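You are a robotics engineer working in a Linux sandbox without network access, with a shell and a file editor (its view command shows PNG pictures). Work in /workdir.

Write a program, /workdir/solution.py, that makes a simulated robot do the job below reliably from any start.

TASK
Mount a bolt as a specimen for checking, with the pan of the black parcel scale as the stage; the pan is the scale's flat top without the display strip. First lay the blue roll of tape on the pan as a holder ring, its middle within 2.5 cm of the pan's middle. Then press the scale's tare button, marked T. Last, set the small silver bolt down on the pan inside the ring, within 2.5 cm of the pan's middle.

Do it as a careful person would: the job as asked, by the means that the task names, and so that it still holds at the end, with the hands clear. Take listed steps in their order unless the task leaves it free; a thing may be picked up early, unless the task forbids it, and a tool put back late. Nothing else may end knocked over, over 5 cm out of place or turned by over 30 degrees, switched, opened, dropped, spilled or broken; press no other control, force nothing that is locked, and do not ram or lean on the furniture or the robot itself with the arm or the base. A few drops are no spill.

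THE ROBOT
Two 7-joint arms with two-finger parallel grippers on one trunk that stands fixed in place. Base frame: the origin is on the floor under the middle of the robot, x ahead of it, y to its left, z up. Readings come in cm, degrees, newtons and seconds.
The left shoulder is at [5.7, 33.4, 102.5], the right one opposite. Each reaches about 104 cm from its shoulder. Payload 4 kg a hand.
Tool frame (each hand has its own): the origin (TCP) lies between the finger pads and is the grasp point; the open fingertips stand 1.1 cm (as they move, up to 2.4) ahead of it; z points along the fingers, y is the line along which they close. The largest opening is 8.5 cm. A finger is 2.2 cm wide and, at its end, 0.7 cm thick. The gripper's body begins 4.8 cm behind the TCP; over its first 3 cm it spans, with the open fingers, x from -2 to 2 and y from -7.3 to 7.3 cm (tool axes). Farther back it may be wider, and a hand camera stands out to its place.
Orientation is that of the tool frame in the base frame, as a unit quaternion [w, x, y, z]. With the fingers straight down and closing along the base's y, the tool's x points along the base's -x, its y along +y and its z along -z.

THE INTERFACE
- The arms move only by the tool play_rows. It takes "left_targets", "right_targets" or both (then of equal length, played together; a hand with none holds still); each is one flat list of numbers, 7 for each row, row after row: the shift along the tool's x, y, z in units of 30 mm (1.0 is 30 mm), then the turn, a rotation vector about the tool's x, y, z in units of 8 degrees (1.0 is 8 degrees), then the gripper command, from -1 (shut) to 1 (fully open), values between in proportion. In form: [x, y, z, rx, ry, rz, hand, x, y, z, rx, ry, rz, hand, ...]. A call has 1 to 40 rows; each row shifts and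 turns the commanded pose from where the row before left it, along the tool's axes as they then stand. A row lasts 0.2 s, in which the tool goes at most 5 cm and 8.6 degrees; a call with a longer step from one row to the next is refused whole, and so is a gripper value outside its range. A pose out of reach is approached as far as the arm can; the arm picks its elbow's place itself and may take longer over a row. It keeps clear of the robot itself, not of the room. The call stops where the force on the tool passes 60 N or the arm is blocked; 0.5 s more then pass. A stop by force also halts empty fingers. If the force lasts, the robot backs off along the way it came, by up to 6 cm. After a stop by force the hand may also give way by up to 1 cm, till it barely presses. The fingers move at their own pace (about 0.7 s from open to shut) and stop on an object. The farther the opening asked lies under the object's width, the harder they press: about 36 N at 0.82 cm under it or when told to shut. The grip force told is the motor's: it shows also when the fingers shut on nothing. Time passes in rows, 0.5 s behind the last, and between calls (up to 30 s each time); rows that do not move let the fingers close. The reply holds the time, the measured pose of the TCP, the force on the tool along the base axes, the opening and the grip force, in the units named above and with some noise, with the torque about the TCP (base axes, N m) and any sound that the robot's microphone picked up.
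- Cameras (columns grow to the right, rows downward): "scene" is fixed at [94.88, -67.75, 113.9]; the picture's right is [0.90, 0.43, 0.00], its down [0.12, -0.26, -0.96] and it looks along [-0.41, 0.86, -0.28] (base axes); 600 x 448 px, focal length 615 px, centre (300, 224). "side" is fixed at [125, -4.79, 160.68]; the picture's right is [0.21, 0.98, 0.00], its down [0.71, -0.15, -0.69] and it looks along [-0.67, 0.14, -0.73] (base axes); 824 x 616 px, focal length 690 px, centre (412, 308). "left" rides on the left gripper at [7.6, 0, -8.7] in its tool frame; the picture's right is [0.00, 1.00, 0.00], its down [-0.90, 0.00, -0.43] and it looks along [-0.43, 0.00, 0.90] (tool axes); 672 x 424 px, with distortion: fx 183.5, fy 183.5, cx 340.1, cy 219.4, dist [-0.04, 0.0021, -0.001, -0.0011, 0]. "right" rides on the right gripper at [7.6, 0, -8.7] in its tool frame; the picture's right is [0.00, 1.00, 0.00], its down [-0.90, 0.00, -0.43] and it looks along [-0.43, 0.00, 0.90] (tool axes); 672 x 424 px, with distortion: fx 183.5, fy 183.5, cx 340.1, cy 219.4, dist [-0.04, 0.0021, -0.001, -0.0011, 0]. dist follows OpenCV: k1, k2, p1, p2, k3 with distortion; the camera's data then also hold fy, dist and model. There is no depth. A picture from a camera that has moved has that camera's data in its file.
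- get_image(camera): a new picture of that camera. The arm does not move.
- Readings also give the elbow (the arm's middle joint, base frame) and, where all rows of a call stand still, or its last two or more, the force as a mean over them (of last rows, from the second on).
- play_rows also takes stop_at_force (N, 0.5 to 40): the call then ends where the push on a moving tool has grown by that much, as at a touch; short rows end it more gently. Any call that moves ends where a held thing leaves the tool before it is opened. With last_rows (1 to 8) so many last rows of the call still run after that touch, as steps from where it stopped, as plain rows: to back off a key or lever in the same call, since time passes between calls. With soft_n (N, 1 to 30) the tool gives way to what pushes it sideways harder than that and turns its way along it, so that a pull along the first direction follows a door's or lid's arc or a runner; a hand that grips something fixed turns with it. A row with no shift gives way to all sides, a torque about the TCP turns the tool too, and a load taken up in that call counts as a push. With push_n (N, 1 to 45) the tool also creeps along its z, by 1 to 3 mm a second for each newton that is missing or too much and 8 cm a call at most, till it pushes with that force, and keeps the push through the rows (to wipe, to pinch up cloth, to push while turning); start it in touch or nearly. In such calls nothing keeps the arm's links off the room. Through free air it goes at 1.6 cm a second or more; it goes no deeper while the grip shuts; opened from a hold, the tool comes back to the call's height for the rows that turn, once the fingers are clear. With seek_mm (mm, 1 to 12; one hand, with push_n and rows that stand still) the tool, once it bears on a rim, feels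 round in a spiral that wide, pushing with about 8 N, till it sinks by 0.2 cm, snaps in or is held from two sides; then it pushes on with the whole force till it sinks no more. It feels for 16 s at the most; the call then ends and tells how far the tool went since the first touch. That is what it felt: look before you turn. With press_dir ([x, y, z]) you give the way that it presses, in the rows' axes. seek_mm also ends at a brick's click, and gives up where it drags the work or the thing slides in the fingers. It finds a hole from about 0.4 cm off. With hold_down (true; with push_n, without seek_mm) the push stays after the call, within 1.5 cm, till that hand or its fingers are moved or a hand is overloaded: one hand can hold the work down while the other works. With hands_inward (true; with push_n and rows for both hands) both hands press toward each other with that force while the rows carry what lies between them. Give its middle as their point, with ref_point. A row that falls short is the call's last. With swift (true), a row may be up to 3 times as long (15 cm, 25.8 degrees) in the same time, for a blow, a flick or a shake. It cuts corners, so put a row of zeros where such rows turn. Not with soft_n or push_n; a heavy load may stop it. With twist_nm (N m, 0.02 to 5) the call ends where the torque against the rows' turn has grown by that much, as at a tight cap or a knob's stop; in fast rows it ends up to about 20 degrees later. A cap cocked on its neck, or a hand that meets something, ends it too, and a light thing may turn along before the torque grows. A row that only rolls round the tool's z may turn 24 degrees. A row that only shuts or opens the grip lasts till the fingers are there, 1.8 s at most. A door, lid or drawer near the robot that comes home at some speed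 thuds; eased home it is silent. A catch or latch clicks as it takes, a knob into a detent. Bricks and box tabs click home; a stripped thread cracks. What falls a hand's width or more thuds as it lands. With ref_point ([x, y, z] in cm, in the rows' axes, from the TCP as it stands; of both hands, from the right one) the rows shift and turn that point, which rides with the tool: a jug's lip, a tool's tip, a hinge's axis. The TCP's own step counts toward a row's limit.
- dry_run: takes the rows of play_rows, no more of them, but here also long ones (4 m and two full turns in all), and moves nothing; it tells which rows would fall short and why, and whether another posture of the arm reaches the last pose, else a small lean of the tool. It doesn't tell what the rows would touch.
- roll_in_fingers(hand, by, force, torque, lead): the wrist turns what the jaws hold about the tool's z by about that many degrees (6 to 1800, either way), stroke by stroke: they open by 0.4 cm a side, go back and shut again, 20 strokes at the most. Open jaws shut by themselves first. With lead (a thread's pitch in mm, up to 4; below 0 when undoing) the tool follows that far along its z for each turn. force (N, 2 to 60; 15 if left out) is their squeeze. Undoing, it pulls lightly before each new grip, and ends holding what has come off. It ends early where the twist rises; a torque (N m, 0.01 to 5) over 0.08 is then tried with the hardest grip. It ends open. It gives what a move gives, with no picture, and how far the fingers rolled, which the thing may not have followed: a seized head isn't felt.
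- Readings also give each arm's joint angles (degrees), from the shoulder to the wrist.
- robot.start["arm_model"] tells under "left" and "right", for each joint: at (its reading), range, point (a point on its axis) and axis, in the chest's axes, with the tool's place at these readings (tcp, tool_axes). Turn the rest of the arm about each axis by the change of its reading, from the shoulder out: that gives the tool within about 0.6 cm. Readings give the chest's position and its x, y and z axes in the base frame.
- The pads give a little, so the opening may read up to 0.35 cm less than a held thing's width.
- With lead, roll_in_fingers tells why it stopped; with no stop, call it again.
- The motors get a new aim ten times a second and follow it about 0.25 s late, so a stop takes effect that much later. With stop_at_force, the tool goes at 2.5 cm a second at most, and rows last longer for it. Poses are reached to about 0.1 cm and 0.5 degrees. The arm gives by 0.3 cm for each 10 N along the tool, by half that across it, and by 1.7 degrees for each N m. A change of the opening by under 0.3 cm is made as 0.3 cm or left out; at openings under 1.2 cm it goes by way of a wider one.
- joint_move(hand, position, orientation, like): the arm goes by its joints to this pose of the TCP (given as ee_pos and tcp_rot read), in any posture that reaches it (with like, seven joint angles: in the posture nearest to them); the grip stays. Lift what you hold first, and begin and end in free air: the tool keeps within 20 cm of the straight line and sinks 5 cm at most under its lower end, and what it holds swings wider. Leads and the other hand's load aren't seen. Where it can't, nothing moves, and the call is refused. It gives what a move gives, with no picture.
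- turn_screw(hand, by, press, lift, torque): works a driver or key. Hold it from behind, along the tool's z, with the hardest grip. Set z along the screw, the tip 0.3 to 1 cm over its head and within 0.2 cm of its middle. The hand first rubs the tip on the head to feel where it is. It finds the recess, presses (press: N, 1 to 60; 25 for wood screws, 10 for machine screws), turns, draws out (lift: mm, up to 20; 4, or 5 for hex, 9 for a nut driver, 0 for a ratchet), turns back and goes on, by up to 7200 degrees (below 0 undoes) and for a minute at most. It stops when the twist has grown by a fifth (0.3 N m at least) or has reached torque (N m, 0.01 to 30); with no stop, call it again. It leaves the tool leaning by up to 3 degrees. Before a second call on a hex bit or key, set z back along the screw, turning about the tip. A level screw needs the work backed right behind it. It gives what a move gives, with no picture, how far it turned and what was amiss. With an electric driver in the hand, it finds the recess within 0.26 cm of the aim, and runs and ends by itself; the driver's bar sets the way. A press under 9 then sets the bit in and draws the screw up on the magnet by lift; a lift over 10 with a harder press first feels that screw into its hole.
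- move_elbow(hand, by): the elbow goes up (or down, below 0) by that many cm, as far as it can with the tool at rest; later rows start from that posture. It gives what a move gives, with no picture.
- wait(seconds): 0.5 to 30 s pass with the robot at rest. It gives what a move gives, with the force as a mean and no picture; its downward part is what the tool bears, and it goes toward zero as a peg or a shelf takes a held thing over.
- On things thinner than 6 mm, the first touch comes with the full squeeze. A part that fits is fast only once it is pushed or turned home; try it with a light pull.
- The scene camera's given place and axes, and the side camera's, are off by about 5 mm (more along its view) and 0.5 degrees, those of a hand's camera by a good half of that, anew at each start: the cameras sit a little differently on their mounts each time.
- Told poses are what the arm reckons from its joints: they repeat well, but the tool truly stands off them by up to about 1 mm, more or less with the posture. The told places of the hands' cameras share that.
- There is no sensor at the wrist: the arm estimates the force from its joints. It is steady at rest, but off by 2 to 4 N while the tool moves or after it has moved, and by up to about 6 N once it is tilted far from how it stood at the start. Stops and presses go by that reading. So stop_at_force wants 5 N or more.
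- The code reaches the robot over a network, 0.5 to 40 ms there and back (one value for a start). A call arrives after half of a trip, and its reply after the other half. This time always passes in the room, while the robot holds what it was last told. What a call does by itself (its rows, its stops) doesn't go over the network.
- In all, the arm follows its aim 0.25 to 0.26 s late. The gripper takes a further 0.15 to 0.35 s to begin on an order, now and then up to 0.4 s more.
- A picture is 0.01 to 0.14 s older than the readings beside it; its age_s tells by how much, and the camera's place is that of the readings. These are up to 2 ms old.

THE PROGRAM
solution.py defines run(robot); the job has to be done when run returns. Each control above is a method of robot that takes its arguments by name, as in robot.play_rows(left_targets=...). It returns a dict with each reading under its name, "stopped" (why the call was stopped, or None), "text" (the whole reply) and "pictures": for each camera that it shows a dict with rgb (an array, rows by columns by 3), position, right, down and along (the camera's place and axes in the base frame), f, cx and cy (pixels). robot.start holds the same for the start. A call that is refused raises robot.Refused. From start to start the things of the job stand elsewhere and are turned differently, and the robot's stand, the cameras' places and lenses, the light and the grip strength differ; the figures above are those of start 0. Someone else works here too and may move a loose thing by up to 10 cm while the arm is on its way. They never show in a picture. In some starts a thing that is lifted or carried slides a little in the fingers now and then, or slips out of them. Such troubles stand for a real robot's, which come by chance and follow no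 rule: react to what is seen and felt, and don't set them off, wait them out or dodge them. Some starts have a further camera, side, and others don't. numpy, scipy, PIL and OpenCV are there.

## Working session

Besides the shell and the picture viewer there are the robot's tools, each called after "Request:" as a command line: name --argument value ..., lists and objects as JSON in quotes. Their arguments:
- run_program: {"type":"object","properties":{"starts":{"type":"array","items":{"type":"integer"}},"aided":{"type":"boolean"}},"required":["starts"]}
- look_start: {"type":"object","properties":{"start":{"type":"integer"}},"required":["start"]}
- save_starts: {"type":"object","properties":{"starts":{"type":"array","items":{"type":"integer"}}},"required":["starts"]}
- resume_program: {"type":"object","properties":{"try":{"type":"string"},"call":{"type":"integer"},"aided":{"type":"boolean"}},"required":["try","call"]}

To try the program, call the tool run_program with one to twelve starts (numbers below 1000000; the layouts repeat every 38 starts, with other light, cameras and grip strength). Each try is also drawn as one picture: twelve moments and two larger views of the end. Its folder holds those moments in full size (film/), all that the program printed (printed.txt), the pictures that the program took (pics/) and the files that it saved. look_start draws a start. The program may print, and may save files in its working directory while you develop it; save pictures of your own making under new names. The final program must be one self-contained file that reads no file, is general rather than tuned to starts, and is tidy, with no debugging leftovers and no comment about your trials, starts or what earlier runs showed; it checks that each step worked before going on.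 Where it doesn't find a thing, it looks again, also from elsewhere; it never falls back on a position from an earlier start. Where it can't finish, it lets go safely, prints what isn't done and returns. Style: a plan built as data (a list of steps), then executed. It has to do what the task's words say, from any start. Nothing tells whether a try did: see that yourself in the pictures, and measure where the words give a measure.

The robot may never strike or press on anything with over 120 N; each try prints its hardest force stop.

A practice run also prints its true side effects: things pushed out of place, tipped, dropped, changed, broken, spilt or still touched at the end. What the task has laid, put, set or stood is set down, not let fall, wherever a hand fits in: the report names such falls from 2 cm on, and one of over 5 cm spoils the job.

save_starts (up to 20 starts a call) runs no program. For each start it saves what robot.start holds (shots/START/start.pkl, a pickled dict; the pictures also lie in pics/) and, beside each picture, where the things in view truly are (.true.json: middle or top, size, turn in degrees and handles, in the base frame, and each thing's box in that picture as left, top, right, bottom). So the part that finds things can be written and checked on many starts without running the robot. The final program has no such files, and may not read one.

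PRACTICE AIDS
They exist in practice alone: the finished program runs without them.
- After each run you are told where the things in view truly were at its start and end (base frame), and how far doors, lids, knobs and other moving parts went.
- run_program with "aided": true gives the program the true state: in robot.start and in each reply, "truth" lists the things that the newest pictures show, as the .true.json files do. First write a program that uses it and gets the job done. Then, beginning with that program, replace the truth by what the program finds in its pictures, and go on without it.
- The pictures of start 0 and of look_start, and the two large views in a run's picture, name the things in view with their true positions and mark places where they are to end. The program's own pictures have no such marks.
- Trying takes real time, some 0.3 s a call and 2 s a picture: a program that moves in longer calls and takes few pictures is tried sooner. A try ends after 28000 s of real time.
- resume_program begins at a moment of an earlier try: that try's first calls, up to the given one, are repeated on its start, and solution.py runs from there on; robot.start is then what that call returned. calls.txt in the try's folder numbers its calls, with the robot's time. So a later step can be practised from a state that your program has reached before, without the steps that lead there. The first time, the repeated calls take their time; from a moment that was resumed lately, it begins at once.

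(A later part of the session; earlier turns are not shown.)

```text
truly, at the end (base frame, cm): masking tape middle [55.6, 17.9, 81.2], turned -90.0 degrees; parcel scale pan top [66.8, -2.0, 81.8], turned -90.0 degrees; parcel scale tare button middle [56.4, -7.5, 81.9], slid to -0.0 (shut 0.0, open 0.2); bolt middle [66.8, -1.9, 82.8], turned -82.0 degrees; parcel scale middle [65.0, -2.0, 80.9], turned -90.0 degrees; navy box lid middle [79.9, 33.2, 83.9], turned to -0.0 degrees (shut 0.0, open 150.0); packing slip middle [78.5, -19.5, 80.0], turned -87.0 degrees; navy box middle [80.1, 33.2, 82.0], turned -88.0 degrees; ink pad middle [83.0, -33.5, 80.8], turned -90.0 degrees; cardboard offcut middle [77.5, 10.0, 80.1], turned -80.0 degrees
truly, parts that move: parcel scale tare button slides from 0 (shut) to 2 (open) mm: -0 at the start, -0 to 1.2 on the way, -0 at the end; navy box lid turns from 0 (shut) to 150 (open) degrees: -0 at the start, -0 to -0 on the way, -0 at the end
1, 136.18] stop None pics []
   TRUE bolt2 [('masking tape', [55.6, 17.9, 81.2], 0, -90.0), ('bolt', [60.0, -19.0, 81.0], 0, -90.0), ('parcel scale', [65.0, -2.0, 80.9], 0, -90.0)]
down right t 51.6 p [ 59.47 -19.08  83.28] err [-0.03  0.05  0.01] 0.18 F [0.2, 0.0, -2.7] w 2.92 0.1 J [2.5, 39.0, -18.2, 98.6, 22.9, 30.3, -18.9] el [32.3, -32.39, 135.28] stop None pics []
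grip right t 52.9 p [ 59.46 -19.08  83.29]  F [0.1, 0.7, -2.3] w 0.57 27.8 J [2.5, 39.0, -18.2, 98.6, 22.9, 30.4, -18.9] el [32.3, -32.39, 135.28] stop None pics []
lift right t 54.6 p [ 59.54 -19.11  88.46] err [ 0.04  0.02 -0.01] 0.18 F [0.5, 0.6, -1.7] w 0.57 27.9 J [0.5, 34.6, -21.1, 95.4, 19.9, 38.1, -15.9] el [29.71, -33.39, 137.2] stop None pics []
   TRUE boltlift [('masking tape', [55.6, 17.9, 81.2], 0, -90.0), ('bolt', [60.1, -19.0, 86.2], 1, -94.0), ('parcel scale', [65.0, -2.0, 80.9], 0, -90.0)]
carry right t 57.2 p [66.3  -2.29 88.37] err [-0.04 -0.05 -0.1 ] 0.44 F [0.2, -0.2, -1.3] w 0.57 27.7 J [16.9, 49.5, -21.7, 65.8, 21.7, 53.2, -12.9] el [36.61, -24.29, 130.0] stop None pics []
   TRUE boltover [('masking tape', [55.6, 17.9, 81.2], 0, -90.0), ('bolt', [66.8, -2.0, 86.1], 0, -81.0), ('parcel scale', [65.0, -2.0, 80.9], 0, -90.0)]
down right t 58.8 p [66.36 -2.21 85.68] err [0.02 0.03 0.01] 0.27 F [-1.5, 1.2, -0.9] w 0.57 28.0 J [16.1, 51.4, -22.6, 67.6, 23.4, 49.8, -14.2] el [37.59, -24.49, 128.9] stop None pics []
set right t 60.3 p [66.39 -2.18 85.07] err [0.05 0.06 0.3 ] 0.21 F [-1.7, 0.4, 3.0] w 0.57 27.8 J [16.2, 51.8, -22.3, 68.1, 23.6, 48.8, -14.5] el [37.82, -24.4, 128.71] stop None pics []
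grip right t 61.9 p [66.37 -2.2  85.06]  F [0.0, 0.9, -1.6] w 2.21 0.1 J [16.2, 51.8, -22.4, 68.0, 23.5, 49.1, -14.3] el [37.82, -24.4, 128.71] stop None pics []
up right t 63.0 p [66.37 -2.24 89.79] err [ 0.03 -0.   -0.28] 0.55 F [0.5, 0.2, -2.1] w 2.21 0.0 J [16.4, 49.2, -23.1, 64.0, 22.1, 56.0, -12.8] el [36.5, -24.61, 130.19] stop None pics []
boltset right t 64.8 p [54.21 -8.41 91.52] err [-0.06  0.03 -0.11] 0.36 F [1.0, 0.4, -1.0] w 8.53 0.1 J [10.7, 31.2, -24.4, 95.5, 20.1, 41.8, -16.8] el [27.28, -29.58, 138.59] stop None pics []
   TRUE boltset [('masking tape', [55.6, 17.9, 81.2], 0, -90.0), ('bolt', [66.8, -1.9, 82.8], 0, -82.0), ('parcel scale', [65.0, -2.0, 80.9], 0, -90.0)]
home right t 67.3 p [ 50.13 -25.94 107.97] err [ 0.13  0.06 -0.03] 0.47 F [0.6, -0.8, -1.4] w 8.53 0.0 J [-5.0, -0.1, -18.0, 108.2, 8.9, 42.9, -17.9] el [5.71, -33.49, 144.59] stop None pics []

start 11: the program ran to its end; ended at 65 s after 46 calls; force stops 0; side effects: none; picture: runs/005_start11/film.png
truly, at the start (base frame, cm): masking tape middle [70.0, 13.0, 81.2], turned -90.0 degrees; parcel scale pan top [76.8, -7.0, 81.8], turned -90.0 degrees; parcel scale tare button middle [66.4, -12.5, 81.9], slid to -0.0 (shut 0.0, open 0.2); bolt middle [70.0, -24.0, 81.0], turned -90.0 degrees; parcel scale middle [75.0, -7.0, 80.9], turned -90.0 degrees; packing slip middle [88.5, -24.5, 80.0], turned -87.0 degrees
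truly, at the end (base frame, cm): masking tape middle [76.9, -6.9, 83.0], turned -103.0 degrees; parcel scale pan top [76.8, -7.0, 81.8], turned -90.0 degrees; parcel scale tare button middle [66.4, -12.5, 81.9], slid to -0.0 (shut 0.0, open 0.2); bolt middle [76.8, -7.1, 82.8], turned -79.0 degrees; parcel scale middle [75.0, -7.0, 80.9], turned -90.0 degrees
truly, parts that move: parcel scale tare button slides from 0 (shut) to 2 (open) mm: -0 at the start, -0 to 2 on the way, -0 at the end; navy box lid turns from 0 (shut) to 150 (open) degrees: -0 at the start, -0 to -0 on the way, -0 at the end
5.78, 131.21] stop None pics []
   TRUE bolt2 [('masking tape', [76.9, -6.9, 83.0], 0, -103.0), ('bolt', [70.0, -24.0, 81.0], 0, -90.0), ('parcel scale', [75.0, -7.0, 80.9], 0, -90.0)]
down right t 50.2 p [ 69.54 -24.03  83.3 ] err [0.05 0.04 0.03] 0.45 F [0.5, 0.7, 2.8] w 2.96 0.1 J [-3.6, 48.6, -21.3, 78.8, 24.5, 41.3, -17.1] el [37.3, -35.62, 130.5] stop None pics []
grip right t 51.5 p [ 69.54 -24.02  83.31]  F [0.6, 0.7, 3.0] w 0.56 32.5 J [-3.6, 48.6, -21.3, 78.8, 24.5, 41.3, -17.1] el [37.3, -35.62, 130.5] stop None pics []
lift right t 53.2 p [ 69.48 -24.15  88.45] err [-0.01 -0.08 -0.02] 0.15 F [1.0, 0.2, -1.4] w 0.56 32.8 J [-4.4, 45.1, -23.0, 75.2, 22.2, 48.7, -14.7] el [35.49, -35.81, 132.38] stop None pics []
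   TRUE boltlift [('masking tape', [76.9, -6.9, 83.0], 0, -103.0), ('bolt', [69.9, -24.1, 86.1], 1, -90.0), ('parcel scale', [75.0, -7.0, 80.9], 0, -90.0)]
carry right t 55.8 p [76.36 -7.21 88.49] err [ 0.05 -0.03  0.02] 0.58 F [2.0, -0.5, 1.3] w 0.56 33.3 J [12.8, 60.9, -24.6, 41.5, 24.5, 65.8, -9.9] el [41.91, -25.48, 123.18] stop None pics []
   TRUE boltover [('masking tape', [76.9, -6.9, 83.0], 0, -103.0), ('bolt', [76.8, -7.1, 86.2], 0, -79.0), ('parcel scale', [75.0, -7.0, 80.9], 0, -90.0)]
down right t 57.5 p [76.27 -7.12 85.61] err [-0.04  0.06 -0.06] 0.19 F [2.8, -2.9, 2.6] w 0.56 32.8 J [12.5, 62.4, -24.3, 43.5, 24.5, 62.7, -9.9] el [42.41, -25.49, 122.19] stop None pics []
set right t 59.0 p [76.39 -7.19 85.13] err [ 0.08 -0.01  0.36] 0.09 F [0.7, -0.3, 5.5] w 0.56 32.5 J [12.4, 62.7, -24.2, 43.8, 24.6, 61.9, -9.9] el [42.51, -25.6, 122.01] stop None pics []
grip right t 60.6 p [76.37 -7.21 85.11]  F [2.2, -0.1, 0.5] w 2.2 0.0 J [12.5, 62.8, -24.2, 43.6, 24.5, 62.2, -9.8] el [42.49, -25.5, 122.0] stop None pics []
up right t 61.9 p [76.24 -7.17 89.84] err [-0.07  0.01 -0.23] 0.43 F [2.2, -0.8, 0.7] w 2.2 0.0 J [12.8, 60.0, -24.4, 40.9, 23.6, 66.9, -8.9] el [41.5, -25.5, 123.81] stop None pics []
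boltset right t 63.4 p [ 63.63 -11.99  91.65] err [ 0.04 -0.09  0.02] 0.22 F [2.8, -1.1, 0.8] w 8.53 0.2 J [5.8, 39.8, -25.1, 79.7, 22.1, 49.7, -15.5] el [32.6, -30.9, 134.99] stop None pics []
   TRUE boltset [('masking tape', [76.9, -6.9, 83.0], 0, -103.0), ('bolt', [76.8, -7.1, 82.8], 0, -79.0), ('parcel scale', [75.0, -7.0, 80.9], 0, -90.0)]
home right t 65.1 p [ 50.12 -26.12 108.02] err [ 0.12 -0.12  0.02] 0.33 F [2.7, -0.3, -0.4] w 8.53 0.0 J [-11.5, 0.1, -24.3, 107.8, 8.9, 43.2, -17.7] el [5.69, -33.5, 144.61] stop None pics []

start 15: the program ran to its end; ended at 67 s after 48 calls; force stops 0; side effects: none; picture: runs/005_start15/film.png
truly, at the start (base frame, cm): masking tape middle [60.0, 28.0, 81.2], turned -90.0 degrees; parcel scale pan top [66.8, 8.0, 81.8], turned -90.0 degrees; parcel scale tare button middle [56.4, 2.5, 81.9], slid to -0.0 (shut 0.0, open 0.2); bolt middle [60.0, -9.0, 81.0], turned -90.0 degrees; parcel scale middle [65.0, 8.0, 80.9], turned -90.0 degrees; packing slip middle [78.5, -9.5, 80.0], turned -87.0 degrees; ink pad middle [83.0, -23.5, 80.8], turned -90.0 degrees; cardboard offcut middle [77.5, 20.0, 80.1], turned -80.0 degrees; marker pen middle [86.5, -9.5, 80.9], turned -82.0 degrees; navy box lid middle [79.9, 43.2, 83.9], turned to -0.0 degrees (shut 0.0, open 150.0); cardboard offcut middle [83.6, 19.8, 80.1], turned 15.0 degrees; navy box middle [80.1, 43.2, 82.0], turned -88.0 degrees
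truly, at the end (base frame, cm): masking tape middle [66.7, 8.0, 83.0], turned -113.0 degrees; parcel scale pan top [66.8, 8.0, 81.8], turned -90.0 degrees; parcel scale tare button middle [56.4, 2.5, 81.9], slid to -0.0 (shut 0.0, open 0.2); bolt middle [66.8, 8.0, 82.8], turned -80.0 degrees; parcel scale middle [65.0, 8.0, 80.9], turned -90.0 degrees; cardboard offcut middle [77.5, 20.0, 80.1], turned -80.0 degrees; ink pad middle [83.0, -23.5, 80.8], turned -90.0 degrees; navy box lid middle [79.9, 43.2, 83.9], turned to -0.0 degrees (shut 0.0, open 150.0); packing slip middle [78.5, -9.5, 80.0], turned -87.0 degrees; navy box middle [80.1, 43.2, 82.0], turned -88.0 degrees; cardboard offcut middle [83.6, 19.8, 80.1], turned 15.0 degrees
truly, parts that move: parcel scale tare button slides from 0 (shut) to 2 (open) mm: -0 at the start, -0 to 1.1 on the way, -0 at the end; navy box lid turns from 0 (shut) to 150 (open) degrees: -0 at the start, -0 to -0 on the way, -0 at the end
2.58, -27.3, 134.6] stop None pics []
   TRUE bolt2 [('masking tape', [66.7, 8.0, 83.0], 0, -113.0), ('bolt', [60.0, -9.0, 81.0], 0, -90.0), ('parcel scale', [65.0, 8.0, 80.9], 0, -90.0)]
down right t 51.8 p [59.49 -9.2  83.33] err [-0.04  0.01  0.06] 0.58 F [1.7, -1.0, -0.2] w 2.96 0.1 J [13.7, 41.8, -16.3, 92.1, 20.0, 33.1, -15.9] el [33.2, -26.89, 134.0] stop None pics []
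grip right t 53.0 p [59.48 -9.2  83.35]  F [1.8, -0.9, -0.2] w 0.56 21.6 J [13.7, 41.7, -16.3, 92.1, 20.0, 33.1, -15.9] el [33.2, -26.89, 134.0] stop None pics []
lift right t 54.7 p [59.57 -9.18 88.49] err [0.04 0.03 0.02] 0.27 F [1.4, -1.5, 0.5] w 0.56 22.0 J [11.1, 38.2, -20.9, 88.3, 20.2, 41.7, -15.6] el [31.5, -28.6, 135.7] stop None pics []
   TRUE boltlift [('masking tape', [66.7, 8.0, 83.0], 0, -113.0), ('bolt', [60.0, -9.0, 86.1], 0, -90.0), ('parcel scale', [65.0, 8.0, 80.9], 0, -90.0)]
carry right t 57.3 p [66.26  7.67 88.44] err [-0.11 -0.04 -0.03] 0.34 F [0.0, -1.1, 0.1] w 0.56 21.6 J [25.9, 56.7, -21.6, 50.0, 20.7, 61.2, -9.2] el [37.8, -18.22, 125.8] stop None pics []
   TRUE boltover [('masking tape', [66.7, 8.0, 83.0], 0, -113.0), ('bolt', [66.7, 8.0, 86.1], 1, -80.0), ('parcel scale', [65.0, 8.0, 80.9], 0, -90.0)]
down right t 59.0 p [66.43  7.72 85.66] err [ 0.06  0.01 -0.01] 0.24 F [-0.4, -2.8, 0.3] w 0.56 21.7 J [26.1, 58.4, -20.8, 51.6, 21.0, 57.9, -10.2] el [38.29, -17.79, 124.72] stop None pics []
set right t 60.5 p [66.39  7.7  85.14] err [ 0.02 -0.01  0.37] 0.32 F [1.3, -2.4, 5.2] w 0.56 22.1 J [26.0, 58.4, -20.6, 52.7, 21.1, 56.5, -10.4] el [38.31, -17.94, 124.7] stop None pics []
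grip right t 61.6 p [66.35  7.68 84.81]  F [1.7, -1.2, 1.0] w 2.21 0.0 J [26.0, 58.9, -20.8, 52.1, 21.1, 57.1, -9.8] el [38.51, -17.8, 124.39] stop None pics []
up right t 62.7 p [66.23  7.81 90.  ] err [-0.14  0.1  -0.07] 0.43 F [1.4, -1.4, 0.2] w 2.21 0.1 J [26.9, 56.2, -20.7, 47.7, 20.2, 63.9, -9.3] el [37.29, -17.72, 126.11] stop None pics []
boltset right t 64.5 p [5.523e+01 4.000e-02 9.157e+01] err [ 0.09 -0.06 -0.06] 0.53 F [1.1, -1.6, -1.0] w 8.48 0.0 J [20.6, 36.6, -21.9, 84.9, 19.0, 46.2, -14.3] el [29.51, -24.79, 136.42] stop None pics []
   TRUE boltset [('masking tape', [66.7, 8.0, 83.0], 0, -113.0), ('bolt', [66.8, 8.0, 82.8], 0, -80.0), ('parcel scale', [65.0, 8.0, 80.9], 0, -90.0)]
home right t 67.2 p [ 50.11 -25.93 108.  ] err [0.11 0.07 0.  ] 0.27 F [0.5, -0.9, 1.3] w 8.48 0.2 J [1.8, -0.2, -11.4, 108.2, 9.2, 43.1, -18.2] el [5.81, -33.6, 144.61] stop None pics []

start 17: the program ran to its end; ended at 68 s after 46 calls; force stops 0; side effects: none; picture: runs/005_start17/film.png
truly, at the start (base frame, cm): masking tape middle [75.0, 8.0, 81.2], turned -90.0 degrees; parcel scale pan top [81.8, -12.0, 81.8], turned -90.0 degrees; parcel scale tare button middle [71.4, -17.5, 81.9], slid to -0.0 (shut 0.0, open 0.2); bolt middle [75.0, -29.0, 81.0], turned -90.0 degrees; parcel scale middle [80.0, -12.0, 80.9], turned -90.0 degrees
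truly, at the end (base frame, cm): masking tape middle [81.9, -12.0, 83.0], turned -101.0 degrees; parcel scale pan top [81.8, -12.0, 81.8], turned -90.0 degrees; parcel scale tare button middle [71.4, -17.5, 81.9], slid to -0.0 (shut 0.0, open 0.2); bolt middle [81.9, -11.9, 82.8], turned -79.0 degrees; parcel scale middle [80.0, -12.0, 80.9], turned -90.0 degrees
truly, parts that move: parcel scale tare button slides from 0 (shut) to 2 (open) mm: -0 at the start, -0 to 1.1 on the way, -0 at the end; navy box lid turns from 0 (shut) to 150 (open) degrees: -0 at the start, -0 to -0 on the way, -0 at the end
bolt2 [('masking tape', [81.9, -12.0, 83.0], 0, -101.0), ('bolt', [75.0, -29.0, 81.0], 0, -90.0), ('parcel scale', [80.0, -12.0, 80.9], 0, -90.0)]
down right t 53.0 p [ 74.33 -29.01  83.22] err [-0.09  0.03 -0.07] 0.09 F [-0.5, -1.7, -1.7] w 3.01 0.1 J [-6.0, 51.4, -18.1, 73.0, 22.0, 39.7, -14.4] el [38.5, -37.0, 128.9] stop None pics []
grip right t 54.4 p [ 74.32 -29.02  83.21]  F [-0.4, -1.4, -1.5] w 0.61 22.0 J [-6.0, 51.4, -18.1, 73.0, 22.0, 39.7, -14.4] el [38.5, -37.0, 128.9] stop None pics []
lift right t 56.1 p [ 74.42 -29.03  88.57] err [-0.    0.01  0.08] 0.09 F [-2.3, -1.5, -1.4] w 0.61 22.3 J [-6.5, 47.8, -19.5, 69.7, 20.2, 46.5, -12.5] el [36.71, -37.08, 130.9] stop None pics []
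   TRUE boltlift [('masking tape', [81.9, -12.0, 83.0], 0, -101.0), ('bolt', [75.1, -28.9, 86.4], 0, -90.0), ('parcel scale', [80.0, -12.0, 80.9], 0, -90.0)]
carry right t 58.8 p [ 81.28 -12.19  88.51] err [ 0.04 -0.03  0.02] 0.40 F [-1.0, -1.2, -2.9] w 0.61 23.0 J [9.7, 62.7, -20.3, 37.3, 20.3, 62.8, -7.2] el [42.9, -27.3, 122.0] stop None pics []
   TRUE boltover [('masking tape', [81.9, -12.0, 83.0], 0, -101.0), ('bolt', [81.9, -12.0, 86.3], 0, -79.0), ('parcel scale', [80.0, -12.0, 80.9], 0, -90.0)]
down right t 60.5 p [ 81.29 -12.17  85.69] err [ 0.05 -0.01  0.  ] 0.40 F [-2.9, -2.4, -1.1] w 0.61 22.5 J [9.6, 64.0, -19.7, 39.8, 20.5, 59.1, -7.9] el [43.3, -27.31, 121.1] stop None pics []
set right t 62.0 p [ 81.3  -12.16  85.  ] err [ 0.06 -0.    0.21] 0.23 F [-2.6, -1.1, 0.5] w 0.61 22.4 J [9.2, 64.7, -21.6, 39.7, 23.0, 59.2, -8.4] el [43.59, -27.5, 120.62] stop None pics []
grip right t 63.1 p [ 81.26 -12.14  84.79]  F [-3.2, -3.4, -2.3] w 2.21 0.0 J [9.2, 64.8, -21.6, 40.2, 23.0, 58.7, -8.6] el [43.59, -27.5, 120.62] stop None pics []
up right t 64.4 p [ 81.22 -12.19  90.07] err [-0.02 -0.03 -0.02] 0.23 F [-2.7, 0.4, -0.1] w 2.21 0.1 J [9.8, 62.5, -21.9, 35.0, 21.9, 65.8, -6.9] el [42.83, -27.28, 122.11] stop None pics []
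boltset right t 66.4 p [ 69.03 -15.54  91.17] err [ 0.08  0.07 -0.13] 0.24 F [-2.2, -1.1, -2.7] w 8.48 0.2 J [3.4, 42.6, -22.1, 75.4, 21.1, 46.7, -14.0] el [34.3, -31.9, 133.61] stop None pics []
   TRUE boltset [('masking tape', [81.9, -12.0, 83.0], 0, -101.0), ('bolt', [81.9, -11.9, 82.8], 0, -79.0), ('parcel scale', [80.0, -12.0, 80.9], 0, -90.0)]
home right t 68.4 p [ 49.93 -26.   108.17] err [-0.07  0.    0.17] 0.13 F [-3.8, -1.4, -1.6] w 8.48 0.0 J [-7.0, -0.4, -20.3, 108.1, 9.5, 43.2, -18.6] el [5.39, -33.51, 144.61] stop None pics []

start 21: the program ran to its end; ended at 68 s after 46 calls; force stops 0; side effects: none; picture: runs/005_start21/film.png
truly, at the start (base frame, cm): masking tape middle [65.0, 8.0, 81.2], turned -90.0 degrees; parcel scale pan top [71.8, -12.0, 81.8], turned -90.0 degrees; parcel scale tare button middle [61.4, -17.5, 81.9], slid to -0.0 (shut 0.0, open 0.2); bolt middle [65.0, -29.0, 81.0], turned -90.0 degrees; parcel scale middle [70.0, -12.0, 80.9], turned -90.0 degrees
truly, at the end (base frame, cm): masking tape middle [71.9, -12.0, 83.0], turned -101.0 degrees; parcel scale pan top [71.8, -12.0, 81.8], turned -90.0 degrees; parcel scale tare button middle [61.4, -17.5, 81.9], slid to -0.0 (shut 0.0, open 0.2); bolt middle [71.9, -12.0, 82.8], turned -77.0 degrees; parcel scale middle [70.0, -12.0, 80.9], turned -90.0 degrees; navy box lid middle [84.9, 23.2, 83.9], turned to -0.0 degrees (shut 0.0, open 150.0); packing slip middle [83.5, -29.5, 80.0], turned -87.0 degrees; navy box middle [85.1, 23.2, 82.0], turned -88.0 degrees
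truly, parts that move: parcel scale tare button slides from 0 (shut) to 2 (open) mm: -0 at the start, -0 to 1.4 on the way, -0 at the end; navy box lid turns from 0 (shut) to 150 (open) degrees: -0 at the start, -0 to -0 on the way, -0 at the end
.1, 133.81] stop None pics []
grip right t 53.5 p [ 64.46 -29.05  83.35]  F [0.6, -0.3, -1.2] w 0.6 28.3 J [-7.2, 42.2, -17.8, 91.3, 21.3, 34.5, -16.2] el [33.79, -37.1, 133.81] stop None pics []
lift right t 55.2 p [ 64.44 -29.06  88.47] err [-0.04 -0.02  0.  ] 0.42 F [0.0, -0.2, -1.8] w 0.6 28.6 J [-8.7, 38.0, -19.9, 88.5, 18.6, 41.3, -14.1] el [31.41, -37.51, 135.79] stop None pics []
   TRUE boltlift [('masking tape', [71.9, -12.0, 83.0], 0, -101.0), ('bolt', [65.0, -29.1, 86.1], 1, -91.0), ('parcel scale', [70.0, -12.0, 80.9], 0, -90.0)]
carry right t 57.8 p [ 71.26 -12.11  88.35] err [-0.05  0.05 -0.12] 0.37 F [1.1, 0.3, -0.9] w 0.6 28.0 J [8.3, 50.3, -20.7, 64.0, 20.7, 53.7, -12.2] el [38.01, -28.9, 129.59] stop None pics []
   TRUE boltover [('masking tape', [71.9, -12.0, 83.0], 0, -101.0), ('bolt', [71.8, -12.0, 86.0], 0, -77.0), ('parcel scale', [70.0, -12.0, 80.9], 0, -90.0)]
down right t 59.4 p [ 71.39 -12.18  85.72] err [ 0.08 -0.02  0.05] 0.48 F [0.8, 0.5, -0.4] w 0.6 28.5 J [7.6, 52.6, -21.9, 64.7, 22.6, 51.6, -12.9] el [39.11, -29.19, 128.2] stop None pics []
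set right t 61.4 p [ 71.31 -12.16  85.13] err [ 0.   -0.    0.36] 0.16 F [0.2, 0.2, 0.8] w 0.6 27.7 J [7.5, 52.6, -21.6, 66.0, 22.6, 49.8, -13.4] el [39.11, -29.19, 128.2] stop stopped in row 5 (right hand): the force on the tool changed by as much as was asked; the commanded pose now lies on the row's line, as far along as the tool got pics []
   TXT stopped in row 5 (right hand): the force on the tool changed by as much as was asked; the commanded pose now lies on the row's line, as far along as the tool got
grip right t 62.5 p [ 71.3  -12.16  85.12]  F [0.3, 0.3, 0.2] w 2.2 0.1 J [7.5, 52.6, -21.6, 66.0, 22.6, 49.8, -13.4] el [39.11, -29.19, 128.2] stop None pics []
up right t 63.6 p [ 71.25 -12.2   90.06] err [-0.06 -0.04 -0.01] 0.16 F [1.1, -0.7, -0.6] w 2.2 0.0 J [7.4, 49.6, -22.5, 62.6, 21.1, 56.1, -11.9] el [37.71, -29.52, 130.01] stop None pics []
boltset right t 65.4 p [ 58.44 -16.31  91.64] err [0.04 0.03 0.01] 0.22 F [0.2, 0.3, 0.4] w 8.52 0.0 J [2.1, 32.2, -23.5, 93.2, 19.2, 43.1, -15.5] el [28.19, -32.81, 138.2] stop None pics []
   TRUE boltset [('masking tape', [71.9, -12.0, 83.0], 0, -101.0), ('bolt', [71.9, -12.0, 82.8], 0, -77.0), ('parcel scale', [70.0, -12.0, 80.9], 0, -90.0)]
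home right t 67.7 p [ 50.07 -25.93 107.97] err [ 0.07  0.07 -0.03] 0.20 F [0.5, 0.2, -0.9] w 8.52 0.0 J [-7.2, 0.1, -20.7, 108.0, 9.9, 43.2, -19.1] el [5.79, -33.6, 144.61] stop None pics []

start 27: the program ran to its end; ended at 63 s after 46 calls; force stops 0; side effects: none; picture: runs/005_start27/film.png
truly, at the start (base frame, cm): masking tape middle [60.0, 13.0, 81.2], turned -90.0 degrees; parcel scale pan top [66.8, -7.0, 81.8], turned -90.0 degrees; parcel scale tare button middle [56.4, -12.5, 81.9], slid to -0.0 (shut 0.0, open 0.2); bolt middle [60.0, -24.0, 81.0], turned -90.0 degrees; parcel scale middle [65.0, -7.0, 80.9], turned -90.0 degrees; cardboard offcut middle [77.5, 5.0, 80.1], turned -80.0 degrees; navy box lid middle [79.9, 28.2, 83.9], turned to -0.0 degrees (shut 0.0, open 150.0); packing slip middle [78.5, -24.5, 80.0], turned -87.0 degrees; ink pad middle [83.0, -38.5, 80.8], turned -90.0 degrees; cardboard offcut middle [83.6, 4.8, 80.1], turned 15.0 degrees; navy box middle [80.1, 28.2, 82.0], turned -88.0 degrees; marker pen middle [86.5, -24.5, 80.9], turned -82.0 degrees; small zip bag middle [89.2, 26.7, 81.0], its own corners [[86.7, 21.8, 81.0], [92.6, 22.4, 81.1], [91.7, 31.4, 81.0], [85.8, 30.8, 80.9]], 100% lying open; small zip bag middle [89.2, 27.4, 80.7], its own corners [[86.5, 22.6, 80.7], [92.5, 23.0, 80.8], [91.9, 31.9, 80.8], [85.9, 31.5, 80.7]], 100% lying open
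truly, at the end (base frame, cm): masking tape middle [67.0, -7.1, 83.0], turned -103.0 degrees; parcel scale pan top [66.8, -7.0, 81.8], turned -90.0 degrees; parcel scale tare button middle [56.4, -12.5, 81.9], slid to -0.0 (shut 0.0, open 0.2); bolt middle [67.0, -7.0, 82.8], turned -88.0 degrees; parcel scale middle [65.0, -7.0, 80.9], turned -90.0 degrees; navy box lid middle [79.9, 28.2, 83.9], turned to -0.0 degrees (shut 0.0, open 150.0); packing slip middle [78.5, -24.5, 80.0], turned -87.0 degrees; navy box middle [80.1, 28.2, 82.0], turned -88.0 degrees; ink pad middle [83.0, -38.5, 80.8], turned -90.0 degrees; nut middle [80.1, 42.0, 80.9], turned 167.0 degrees; cardboard offcut middle [77.5, 5.0, 80.1], turned -80.0 degrees; paint brush middle [82.6, 40.2, 83.2], turned -165.0 degrees; nut middle [81.3, 42.4, 80.4], turned 50.0 degrees; nut middle [80.6, 44.1, 80.4], turned -154.0 degrees
truly, parts that move: parcel scale tare button slides from 0 (shut) to 2 (open) mm: -0 at the start, -0 to 1.6 on the way, -0 at the end; navy box lid turns from 0 (shut) to 150 (open) degrees: -0 at the start, -0 to -0 on the way, -0 at the end
.1, -5.7] el [29.81, -31.79, 137.2] stop None pics []
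   TRUE bolt2 [('masking tape', [67.0, -7.1, 83.0], 0, -103.0), ('bolt', [60.0, -24.0, 81.0], 0, -90.0), ('parcel scale', [65.0, -7.0, 80.9], 0, -90.0)]
down right t 48.2 p [ 59.39 -24.13  83.27] err [-0.1  -0.04  0.  ] 0.46 F [-0.3, 3.2, 0.7] w 3.0 0.0 J [5.3, 36.6, -6.1, 101.3, 8.4, 27.4, -6.7] el [30.98, -31.21, 136.3] stop None pics []
grip right t 49.5 p [ 59.39 -24.14  83.27]  F [-0.5, 3.1, 0.7] w 0.56 42.4 J [5.3, 36.6, -6.1, 101.2, 8.4, 27.4, -6.7] el [30.98, -31.21, 136.3] stop None pics []
lift right t 51.2 p [ 59.49 -24.05  88.48] err [0.   0.04 0.01] 0.34 F [0.4, 3.1, 0.0] w 0.56 42.2 J [4.2, 31.9, -7.5, 97.8, 6.9, 35.7, -5.7] el [28.11, -31.9, 138.19] stop None pics []
   TRUE boltlift [('masking tape', [67.0, -7.1, 83.0], 0, -103.0), ('bolt', [60.1, -24.0, 86.2], 0, -92.0), ('parcel scale', [65.0, -7.0, 80.9], 0, -90.0)]
carry right t 53.8 p [66.22 -7.15 88.41] err [-0.1   0.06 -0.06] 0.31 F [-2.0, 4.4, 0.9] w 0.56 42.3 J [17.8, 45.0, -9.9, 72.2, 9.1, 48.3, -5.8] el [34.4, -24.4, 132.3] stop None pics []
   TRUE boltover [('masking tape', [67.0, -7.1, 83.0], 0, -103.0), ('bolt', [66.8, -6.9, 86.2], 0, -78.0), ('parcel scale', [65.0, -7.0, 80.9], 0, -90.0)]
down right t 55.5 p [66.38 -7.26 85.74] err [ 0.06 -0.05  0.07] 0.30 F [-2.2, 4.2, -0.9] w 0.56 42.7 J [18.3, 46.8, -9.1, 74.0, 9.8, 44.6, -6.4] el [35.21, -23.91, 131.3] stop None pics []
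set right t 57.0 p [66.43 -7.21 85.08] err [ 0.11 -0.    0.31] 0.14 F [-1.7, 1.8, 2.9] w 0.56 42.2 J [18.1, 47.6, -9.2, 73.6, 9.6, 44.6, -6.2] el [35.6, -23.89, 130.88] stop None pics []
grip right t 58.1 p [66.34 -7.27 84.79]  F [-1.3, 3.5, -0.3] w 2.21 0.1 J [18.1, 47.7, -9.2, 74.1, 9.7, 44.0, -6.3] el [35.7, -23.9, 130.89] stop None pics []
up right t 59.2 p [66.29 -7.16 90.05] err [-0.03  0.05 -0.02] 0.14 F [-1.0, 1.3, 0.2] w 2.21 0.1 J [18.0, 44.2, -9.8, 70.6, 8.9, 51.0, -5.6] el [34.0, -24.5, 132.69] stop None pics []
boltset right t 60.5 p [ 53.89 -12.7   91.54] err [ 0.02 -0.11 -0.09] 0.31 F [-1.3, 3.1, 2.0] w 8.51 0.1 J [14.9, 27.0, -11.0, 100.0, 8.2, 38.4, -6.2] el [24.49, -28.6, 139.99] stop None pics []
   TRUE boltset [('masking tape', [67.0, -7.1, 83.0], 0, -103.0), ('bolt', [67.0, -7.0, 82.8], 0, -88.0), ('parcel scale', [65.0, -7.0, 80.9], 0, -90.0)]
home right t 62.8 p [ 50.14 -25.81 108.03] err [0.14 0.19 0.03] 0.34 F [0.0, 2.7, 0.9] w 8.51 0.0 J [10.5, -0.3, -3.6, 108.3, 10.6, 43.3, -20.0] el [5.89, -33.61, 144.61] stop None pics []

start 28: the program ran to its end; ended at 67 s after 46 calls; force stops 0; side effects: none; picture: runs/005_start28/film.png
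truly, at the start (base frame, cm): masking tape middle [65.0, 28.0, 81.2], turned -90.0 degrees; parcel scale pan top [71.8, 8.0, 81.8], turned -90.0 degrees; parcel scale tare button middle [61.4, 2.5, 81.9], slid to -0.0 (shut 0.0, open 0.2); bolt middle [65.0, -9.0, 81.0], turned -90.0 degrees; parcel scale middle [70.0, 8.0, 80.9], turned -90.0 degrees; packing slip middle [83.5, -9.5, 80.0], turned -87.0 degrees; ink pad middle [88.0, -23.5, 80.8], turned -90.0 degrees
truly, at the end (base frame, cm): masking tape middle [71.9, 8.0, 83.0], turned -107.0 degrees; parcel scale pan top [71.8, 8.0, 81.8], turned -90.0 degrees; parcel scale tare button middle [61.4, 2.5, 81.9], slid to -0.0 (shut 0.0, open 0.2); bolt middle [71.8, 8.1, 82.8], turned -81.0 degrees; parcel scale middle [70.0, 8.0, 80.9], turned -90.0 degrees; cardboard offcut middle [82.5, 20.0, 80.1], turned -80.0 degrees
truly, parts that move: parcel scale tare button slides from 0 (shut) to 2 (open) mm: -0 at the start, -0 to 1 on the way, -0 at the end; navy box lid turns from 0 (shut) to 150 (open) degrees: -0 at the start, -0 to -0 on the way, -0 at the end
1.4, 39.8, -15.5] el [34.81, -28.1, 132.8] stop None pics []
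   TRUE bolt2 [('masking tape', [71.9, 8.0, 83.0], 0, -107.0), ('bolt', [65.0, -9.0, 81.0], 0, -90.0), ('parcel scale', [70.0, 8.0, 80.9], 0, -90.0)]
down right t 51.1 p [64.46 -9.23 83.23] err [-0.03 -0.02 -0.05] 0.26 F [0.3, 1.3, 1.8] w 3.04 0.0 J [11.7, 46.3, -18.1, 83.4, 22.2, 36.5, -16.5] el [35.79, -27.41, 131.7] stop None pics []
grip right t 52.5 p [64.46 -9.23 83.23]  F [1.2, 1.0, 1.9] w 0.57 37.8 J [12.2, 46.1, -17.6, 83.8, 22.6, 36.1, -17.0] el [35.61, -27.2, 131.8] stop None pics []
lift right t 54.9 p [64.43 -9.13 88.37] err [-0.06  0.08 -0.11] 0.37 F [1.2, 0.4, -1.3] w 0.57 37.8 J [10.7, 42.5, -20.1, 80.6, 20.3, 43.1, -14.1] el [33.9, -28.31, 133.7] stop None pics []
   TRUE boltlift [('masking tape', [71.9, 8.0, 83.0], 0, -107.0), ('bolt', [65.0, -8.9, 86.1], 0, -89.0), ('parcel scale', [70.0, 8.0, 80.9], 0, -90.0)]
carry right t 57.5 p [71.5   7.67 88.48] err [ 0.16 -0.04  0.  ] 0.28 F [0.3, 0.7, 0.2] w 0.57 37.9 J [26.3, 62.9, -20.4, 36.3, 20.1, 65.9, -7.0] el [39.7, -17.0, 121.91] stop None pics []
   TRUE boltover [('masking tape', [71.9, 8.0, 83.0], 0, -107.0), ('bolt', [72.0, 8.0, 86.3], 0, -80.0), ('parcel scale', [70.0, 8.0, 80.9], 0, -90.0)]
down right t 59.2 p [71.33  7.68 85.69] err [-0.01 -0.03  0.01] 0.18 F [1.0, -0.1, 2.4] w 0.57 37.5 J [26.0, 63.7, -20.1, 39.8, 20.4, 61.7, -7.4] el [40.12, -17.09, 121.31] stop None pics []
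set right t 60.7 p [71.34  7.75 85.04] err [0.   0.04 0.26] 0.21 F [0.3, -0.4, 5.7] w 0.57 37.2 J [26.0, 64.0, -19.9, 40.3, 20.4, 60.7, -7.5] el [40.19, -17.0, 121.09] stop None pics []
grip right t 61.8 p [71.29  7.68 84.75]  F [0.8, 1.0, -0.2] w 2.21 0.0 J [26.2, 64.4, -19.6, 39.8, 20.5, 61.3, -8.0] el [40.21, -16.8, 120.9] stop None pics []
up right t 63.1 p [71.31  7.78 90.11] err [-0.03  0.07  0.03] 0.45 F [1.0, 1.5, -0.2] w 2.21 0.1 J [26.9, 61.9, -19.8, 35.2, 19.7, 67.6, -6.4] el [39.29, -16.8, 122.5] stop None pics []
boltset right t 65.0 p [60.2   0.76 91.49] err [0.03 0.04 0.03] 0.54 F [-1.0, 2.7, -0.6] w 8.53 0.1 J [19.0, 41.5, -23.0, 76.8, 20.7, 48.0, -14.0] el [32.4, -24.5, 134.23] stop None pics []
   TRUE boltset [('masking tape', [71.9, 8.0, 83.0], 0, -107.0), ('bolt', [71.8, 8.1, 82.8], 0, -81.0), ('parcel scale', [70.0, 8.0, 80.9], 0, -90.0)]
home right t 67.2 p [ 49.98 -25.99 108.1 ] err [-0.02  0.01  0.1 ] 0.36 F [1.2, 2.5, -1.2] w 8.53 0.0 J [0.1, -0.3, -13.3, 108.0, 9.6, 43.6, -18.8] el [5.7, -33.59, 144.59] stop None pics []

start 33: the program ran to its end; ended at 68 s after 46 calls; force stops 0; side effects: none; picture: runs/005_start33/film.png
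truly, at the start (base frame, cm): masking tape middle [80.0, 13.0, 81.2], turned -90.0 degrees; parcel scale pan top [86.8, -7.0, 81.8], turned -90.0 degrees; parcel scale tare button middle [76.4, -12.5, 81.9], slid to -0.0 (shut 0.0, open 0.2); bolt middle [80.0, -24.0, 81.0], turned -90.0 degrees
truly, at the end (base frame, cm): masking tape middle [86.8, -6.8, 83.0], turned -101.0 degrees; parcel scale pan top [86.8, -7.0, 81.8], turned -90.0 degrees; parcel scale tare button middle [76.4, -12.5, 81.9], slid to -0.0 (shut 0.0, open 0.2); bolt middle [86.8, -7.0, 82.8], turned -80.0 degrees
truly, parts that move: parcel scale tare button slides from 0 (shut) to 2 (open) mm: -0 at the start, -0 to 0.7 on the way, -0 at the end; navy box lid turns from 0 (shut) to 150 (open) degrees: -0 at the start, -0 to -0 on the way, -0 at the end
88] stop None pics []
   TRUE bolt2 [('masking tape', [86.8, -6.8, 83.0], 0, -101.0), ('bolt', [80.0, -24.0, 81.0], 0, -90.0), ('parcel scale', [85.0, -7.0, 80.9], 0, -90.0)]
down right t 52.5 p [ 79.33 -24.07  83.33] err [0.06 0.02 0.04] 0.25 F [-0.7, 0.0, 0.2] w 3.0 0.1 J [-1.0, 53.3, -15.4, 72.5, 24.8, 27.9, -17.4] el [39.59, -34.09, 127.8] stop None pics []
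grip right t 53.9 p [ 79.33 -24.08  83.35]  F [-0.9, -0.8, 0.5] w 0.6 26.7 J [-1.0, 53.2, -15.4, 72.5, 24.7, 27.9, -17.4] el [39.59, -34.09, 127.8] stop None pics []
lift right t 55.6 p [ 79.23 -24.1   88.48] err [-0.04 -0.01 -0.01] 0.42 F [-0.3, -1.2, -0.8] w 0.6 26.7 J [-1.6, 49.2, -17.0, 70.9, 23.3, 33.4, -15.7] el [37.69, -34.52, 130.09] stop None pics []
   TRUE boltlift [('masking tape', [86.8, -6.8, 83.0], 0, -101.0), ('bolt', [79.9, -24.0, 86.2], 0, -90.0), ('parcel scale', [85.0, -7.0, 80.9], 0, -90.0)]
carry right t 58.1 p [86.05 -7.15 88.47] err [-0.05  0.08 -0.02] 0.08 F [-2.1, 0.0, -0.6] w 0.6 26.6 J [12.9, 66.2, -19.9, 33.5, 21.9, 53.3, -7.2] el [43.61, -25.0, 119.68] stop None pics []
   TRUE boltover [('masking tape', [86.8, -6.8, 83.0], 0, -101.0), ('bolt', [86.7, -7.0, 86.1], 0, -79.0), ('parcel scale', [85.0, -7.0, 80.9], 0, -90.0)]
down right t 59.7 p [86.11 -7.33 85.73] err [ 0.01 -0.1   0.04] 0.52 F [-1.3, -0.8, 0.1] w 0.6 27.2 J [12.4, 67.3, -19.7, 36.2, 22.0, 49.5, -7.2] el [44.0, -25.29, 118.9] stop None pics []
set right t 61.3 p [86.16 -7.17 85.14] err [0.06 0.06 0.35] 0.47 F [-2.2, -2.8, 5.5] w 0.55 26.6 J [12.7, 67.6, -19.1, 36.8, 22.2, 48.3, -8.3] el [43.99, -24.99, 118.69] stop None pics []
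grip right t 62.9 p [86.14 -7.16 85.13]  F [-2.1, -1.8, 1.6] w 2.21 0.1 J [12.7, 67.5, -19.0, 37.0, 22.2, 48.2, -8.4] el [44.0, -24.99, 118.79] stop None pics []
up right t 64.0 p [86.05 -7.21 89.7 ] err [-0.05  0.02 -0.39] 0.76 F [-0.8, -2.3, -0.2] w 2.21 0.1 J [13.3, 66.4, -19.8, 30.3, 20.9, 56.8, -6.2] el [43.61, -24.7, 119.49] stop None pics []
boltset right t 65.7 p [ 75.97 -10.59  90.73] err [ 0.04 -0.05  0.02] 0.48 F [-0.9, -0.8, -0.6] w 8.52 0.0 J [8.7, 47.4, -17.8, 70.2, 22.0, 35.6, -14.5] el [36.6, -28.88, 131.1] stop None pics []
   TRUE boltset [('masking tape', [86.8, -6.8, 83.0], 0, -101.0), ('bolt', [86.8, -7.0, 82.8], 0, -80.0), ('parcel scale', [85.0, -7.0, 80.9], 0, -90.0)]
home right t 68.0 p [ 49.96 -25.89 108.03] err [-0.04  0.11  0.03] 0.38 F [-1.0, -2.0, 0.0] w 8.52 0.1 J [-0.6, -0.3, -14.5, 108.3, 10.4, 43.2, -19.6] el [5.58, -33.6, 144.59] stop None pics []

start 37: the program ran to its end; ended at 66 s after 46 calls; force stops 0; side effects: none; picture: runs/005_start37/film.png
truly, at the start (base frame, cm): masking tape middle [75.0, 23.0, 81.2], turned -90.0 degrees; parcel scale pan top [81.8, 3.0, 81.8], turned -90.0 degrees; parcel scale tare button middle [71.4, -2.5, 81.9], slid to -0.0 (shut 0.0, open 0.2); bolt middle [75.0, -14.0, 81.0], turned -90.0 degrees
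truly, at the end (base frame, cm): masking tape middle [81.9, 3.0, 83.0], turned -103.0 degrees; parcel scale pan top [81.8, 3.0, 81.8], turned -90.0 degrees; parcel scale tare button middle [71.4, -2.5, 81.9], slid to -0.0 (shut 0.0, open 0.2); bolt middle [81.9, 3.1, 82.8], turned -88.0 degrees
truly, parts that move: parcel scale tare button slides from 0 (shut) to 2 (open) mm: -0 at the start, -0 to 1.3 on the way, -0 at the end; navy box lid turns from 0 (shut) to 150 (open) degrees: -0 at the start, -0 to -0 on the way, -0 at the end
 [37.11, -29.78, 130.7] stop None pics []
   TRUE bolt2 [('masking tape', [81.9, 3.0, 83.0], 0, -103.0), ('bolt', [75.0, -14.0, 81.0], 0, -90.0), ('parcel scale', [80.0, 3.0, 80.9], 0, -90.0)]
down right t 50.0 p [ 74.26 -14.13  83.25] err [-0.05  0.06 -0.04] 0.17 F [-0.6, -0.8, 0.7] w 2.97 0.0 J [7.9, 50.0, -13.6, 79.1, 23.3, 25.2, -17.3] el [37.89, -29.1, 129.7] stop None pics []
grip right t 51.3 p [ 74.26 -14.13  83.25]  F [-0.5, -0.8, 0.6] w 0.55 42.5 J [7.9, 50.0, -13.6, 79.1, 23.3, 25.2, -17.3] el [37.89, -29.1, 129.7] stop None pics []
lift right t 53.0 p [ 74.32 -14.26  88.53] err [ 0.01 -0.07  0.04] 0.24 F [-0.6, -0.6, -0.9] w 0.55 42.8 J [6.1, 46.2, -17.1, 76.5, 23.2, 32.1, -16.6] el [36.11, -30.29, 131.7] stop None pics []
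   TRUE boltlift [('masking tape', [81.9, 3.0, 83.0], 0, -103.0), ('bolt', [75.0, -14.0, 86.3], 0, -98.0), ('parcel scale', [80.0, 3.0, 80.9], 0, -90.0)]
carry right t 55.5 p [81.14  2.71 88.43] err [-0.01  0.02 -0.06] 0.40 F [-1.5, -1.3, 0.6] w 0.55 42.8 J [20.2, 64.7, -19.6, 36.5, 22.0, 52.6, -8.2] el [41.78, -20.4, 120.59] stop None pics []
   TRUE boltover [('masking tape', [81.9, 3.0, 83.0], 0, -103.0), ('bolt', [81.8, 3.0, 86.2], 0, -88.0), ('parcel scale', [80.0, 3.0, 80.9], 0, -90.0)]
down right t 57.4 p [81.11  2.71 85.78] err [-0.04  0.02  0.09] 0.43 F [-0.7, 0.7, 1.4] w 0.55 43.1 J [20.0, 66.5, -19.6, 37.3, 21.9, 50.5, -7.7] el [42.4, -20.39, 119.49] stop None pics []
set right t 58.9 p [81.24  2.73 85.05] err [0.09 0.04 0.26] 0.21 F [-1.3, -0.1, 4.9] w 0.55 42.7 J [20.1, 66.8, -19.1, 38.1, 22.1, 49.2, -8.6] el [42.4, -20.29, 119.31] stop None pics []
grip right t 60.0 p [81.15  2.68 84.74]  F [-0.9, 0.0, -0.7] w 2.2 0.0 J [20.0, 66.7, -19.0, 38.8, 22.1, 48.6, -8.7] el [42.4, -20.39, 119.3] stop None pics []
up right t 61.2 p [81.21  2.69 90.03] err [ 0.06  0.   -0.06] 0.21 F [-2.3, 0.3, 0.0] w 2.2 0.1 J [20.4, 64.4, -19.6, 33.9, 21.0, 55.5, -7.1] el [41.71, -20.29, 120.82] stop None pics []
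boltset right t 62.9 p [71.29 -2.08 90.78] err [-0.02 -0.06  0.03] 0.34 F [-0.2, -0.3, 1.1] w 8.51 0.1 J [14.8, 46.7, -20.2, 71.5, 23.9, 37.1, -15.5] el [35.63, -25.8, 131.5] stop None pics []
   TRUE boltset [('masking tape', [81.9, 3.0, 83.0], 0, -103.0), ('bolt', [81.9, 3.1, 82.8], 0, -88.0), ('parcel scale', [80.0, 3.0, 80.9], 0, -90.0)]
home right t 66.0 p [ 50.04 -25.99 108.01] err [0.04 0.01 0.01] 0.42 F [-0.7, -0.3, 0.8] w 8.51 0.1 J [-1.1, -0.4, -14.2, 108.5, 9.2, 42.7, -18.1] el [5.6, -33.51, 144.6] stop None pics []
```

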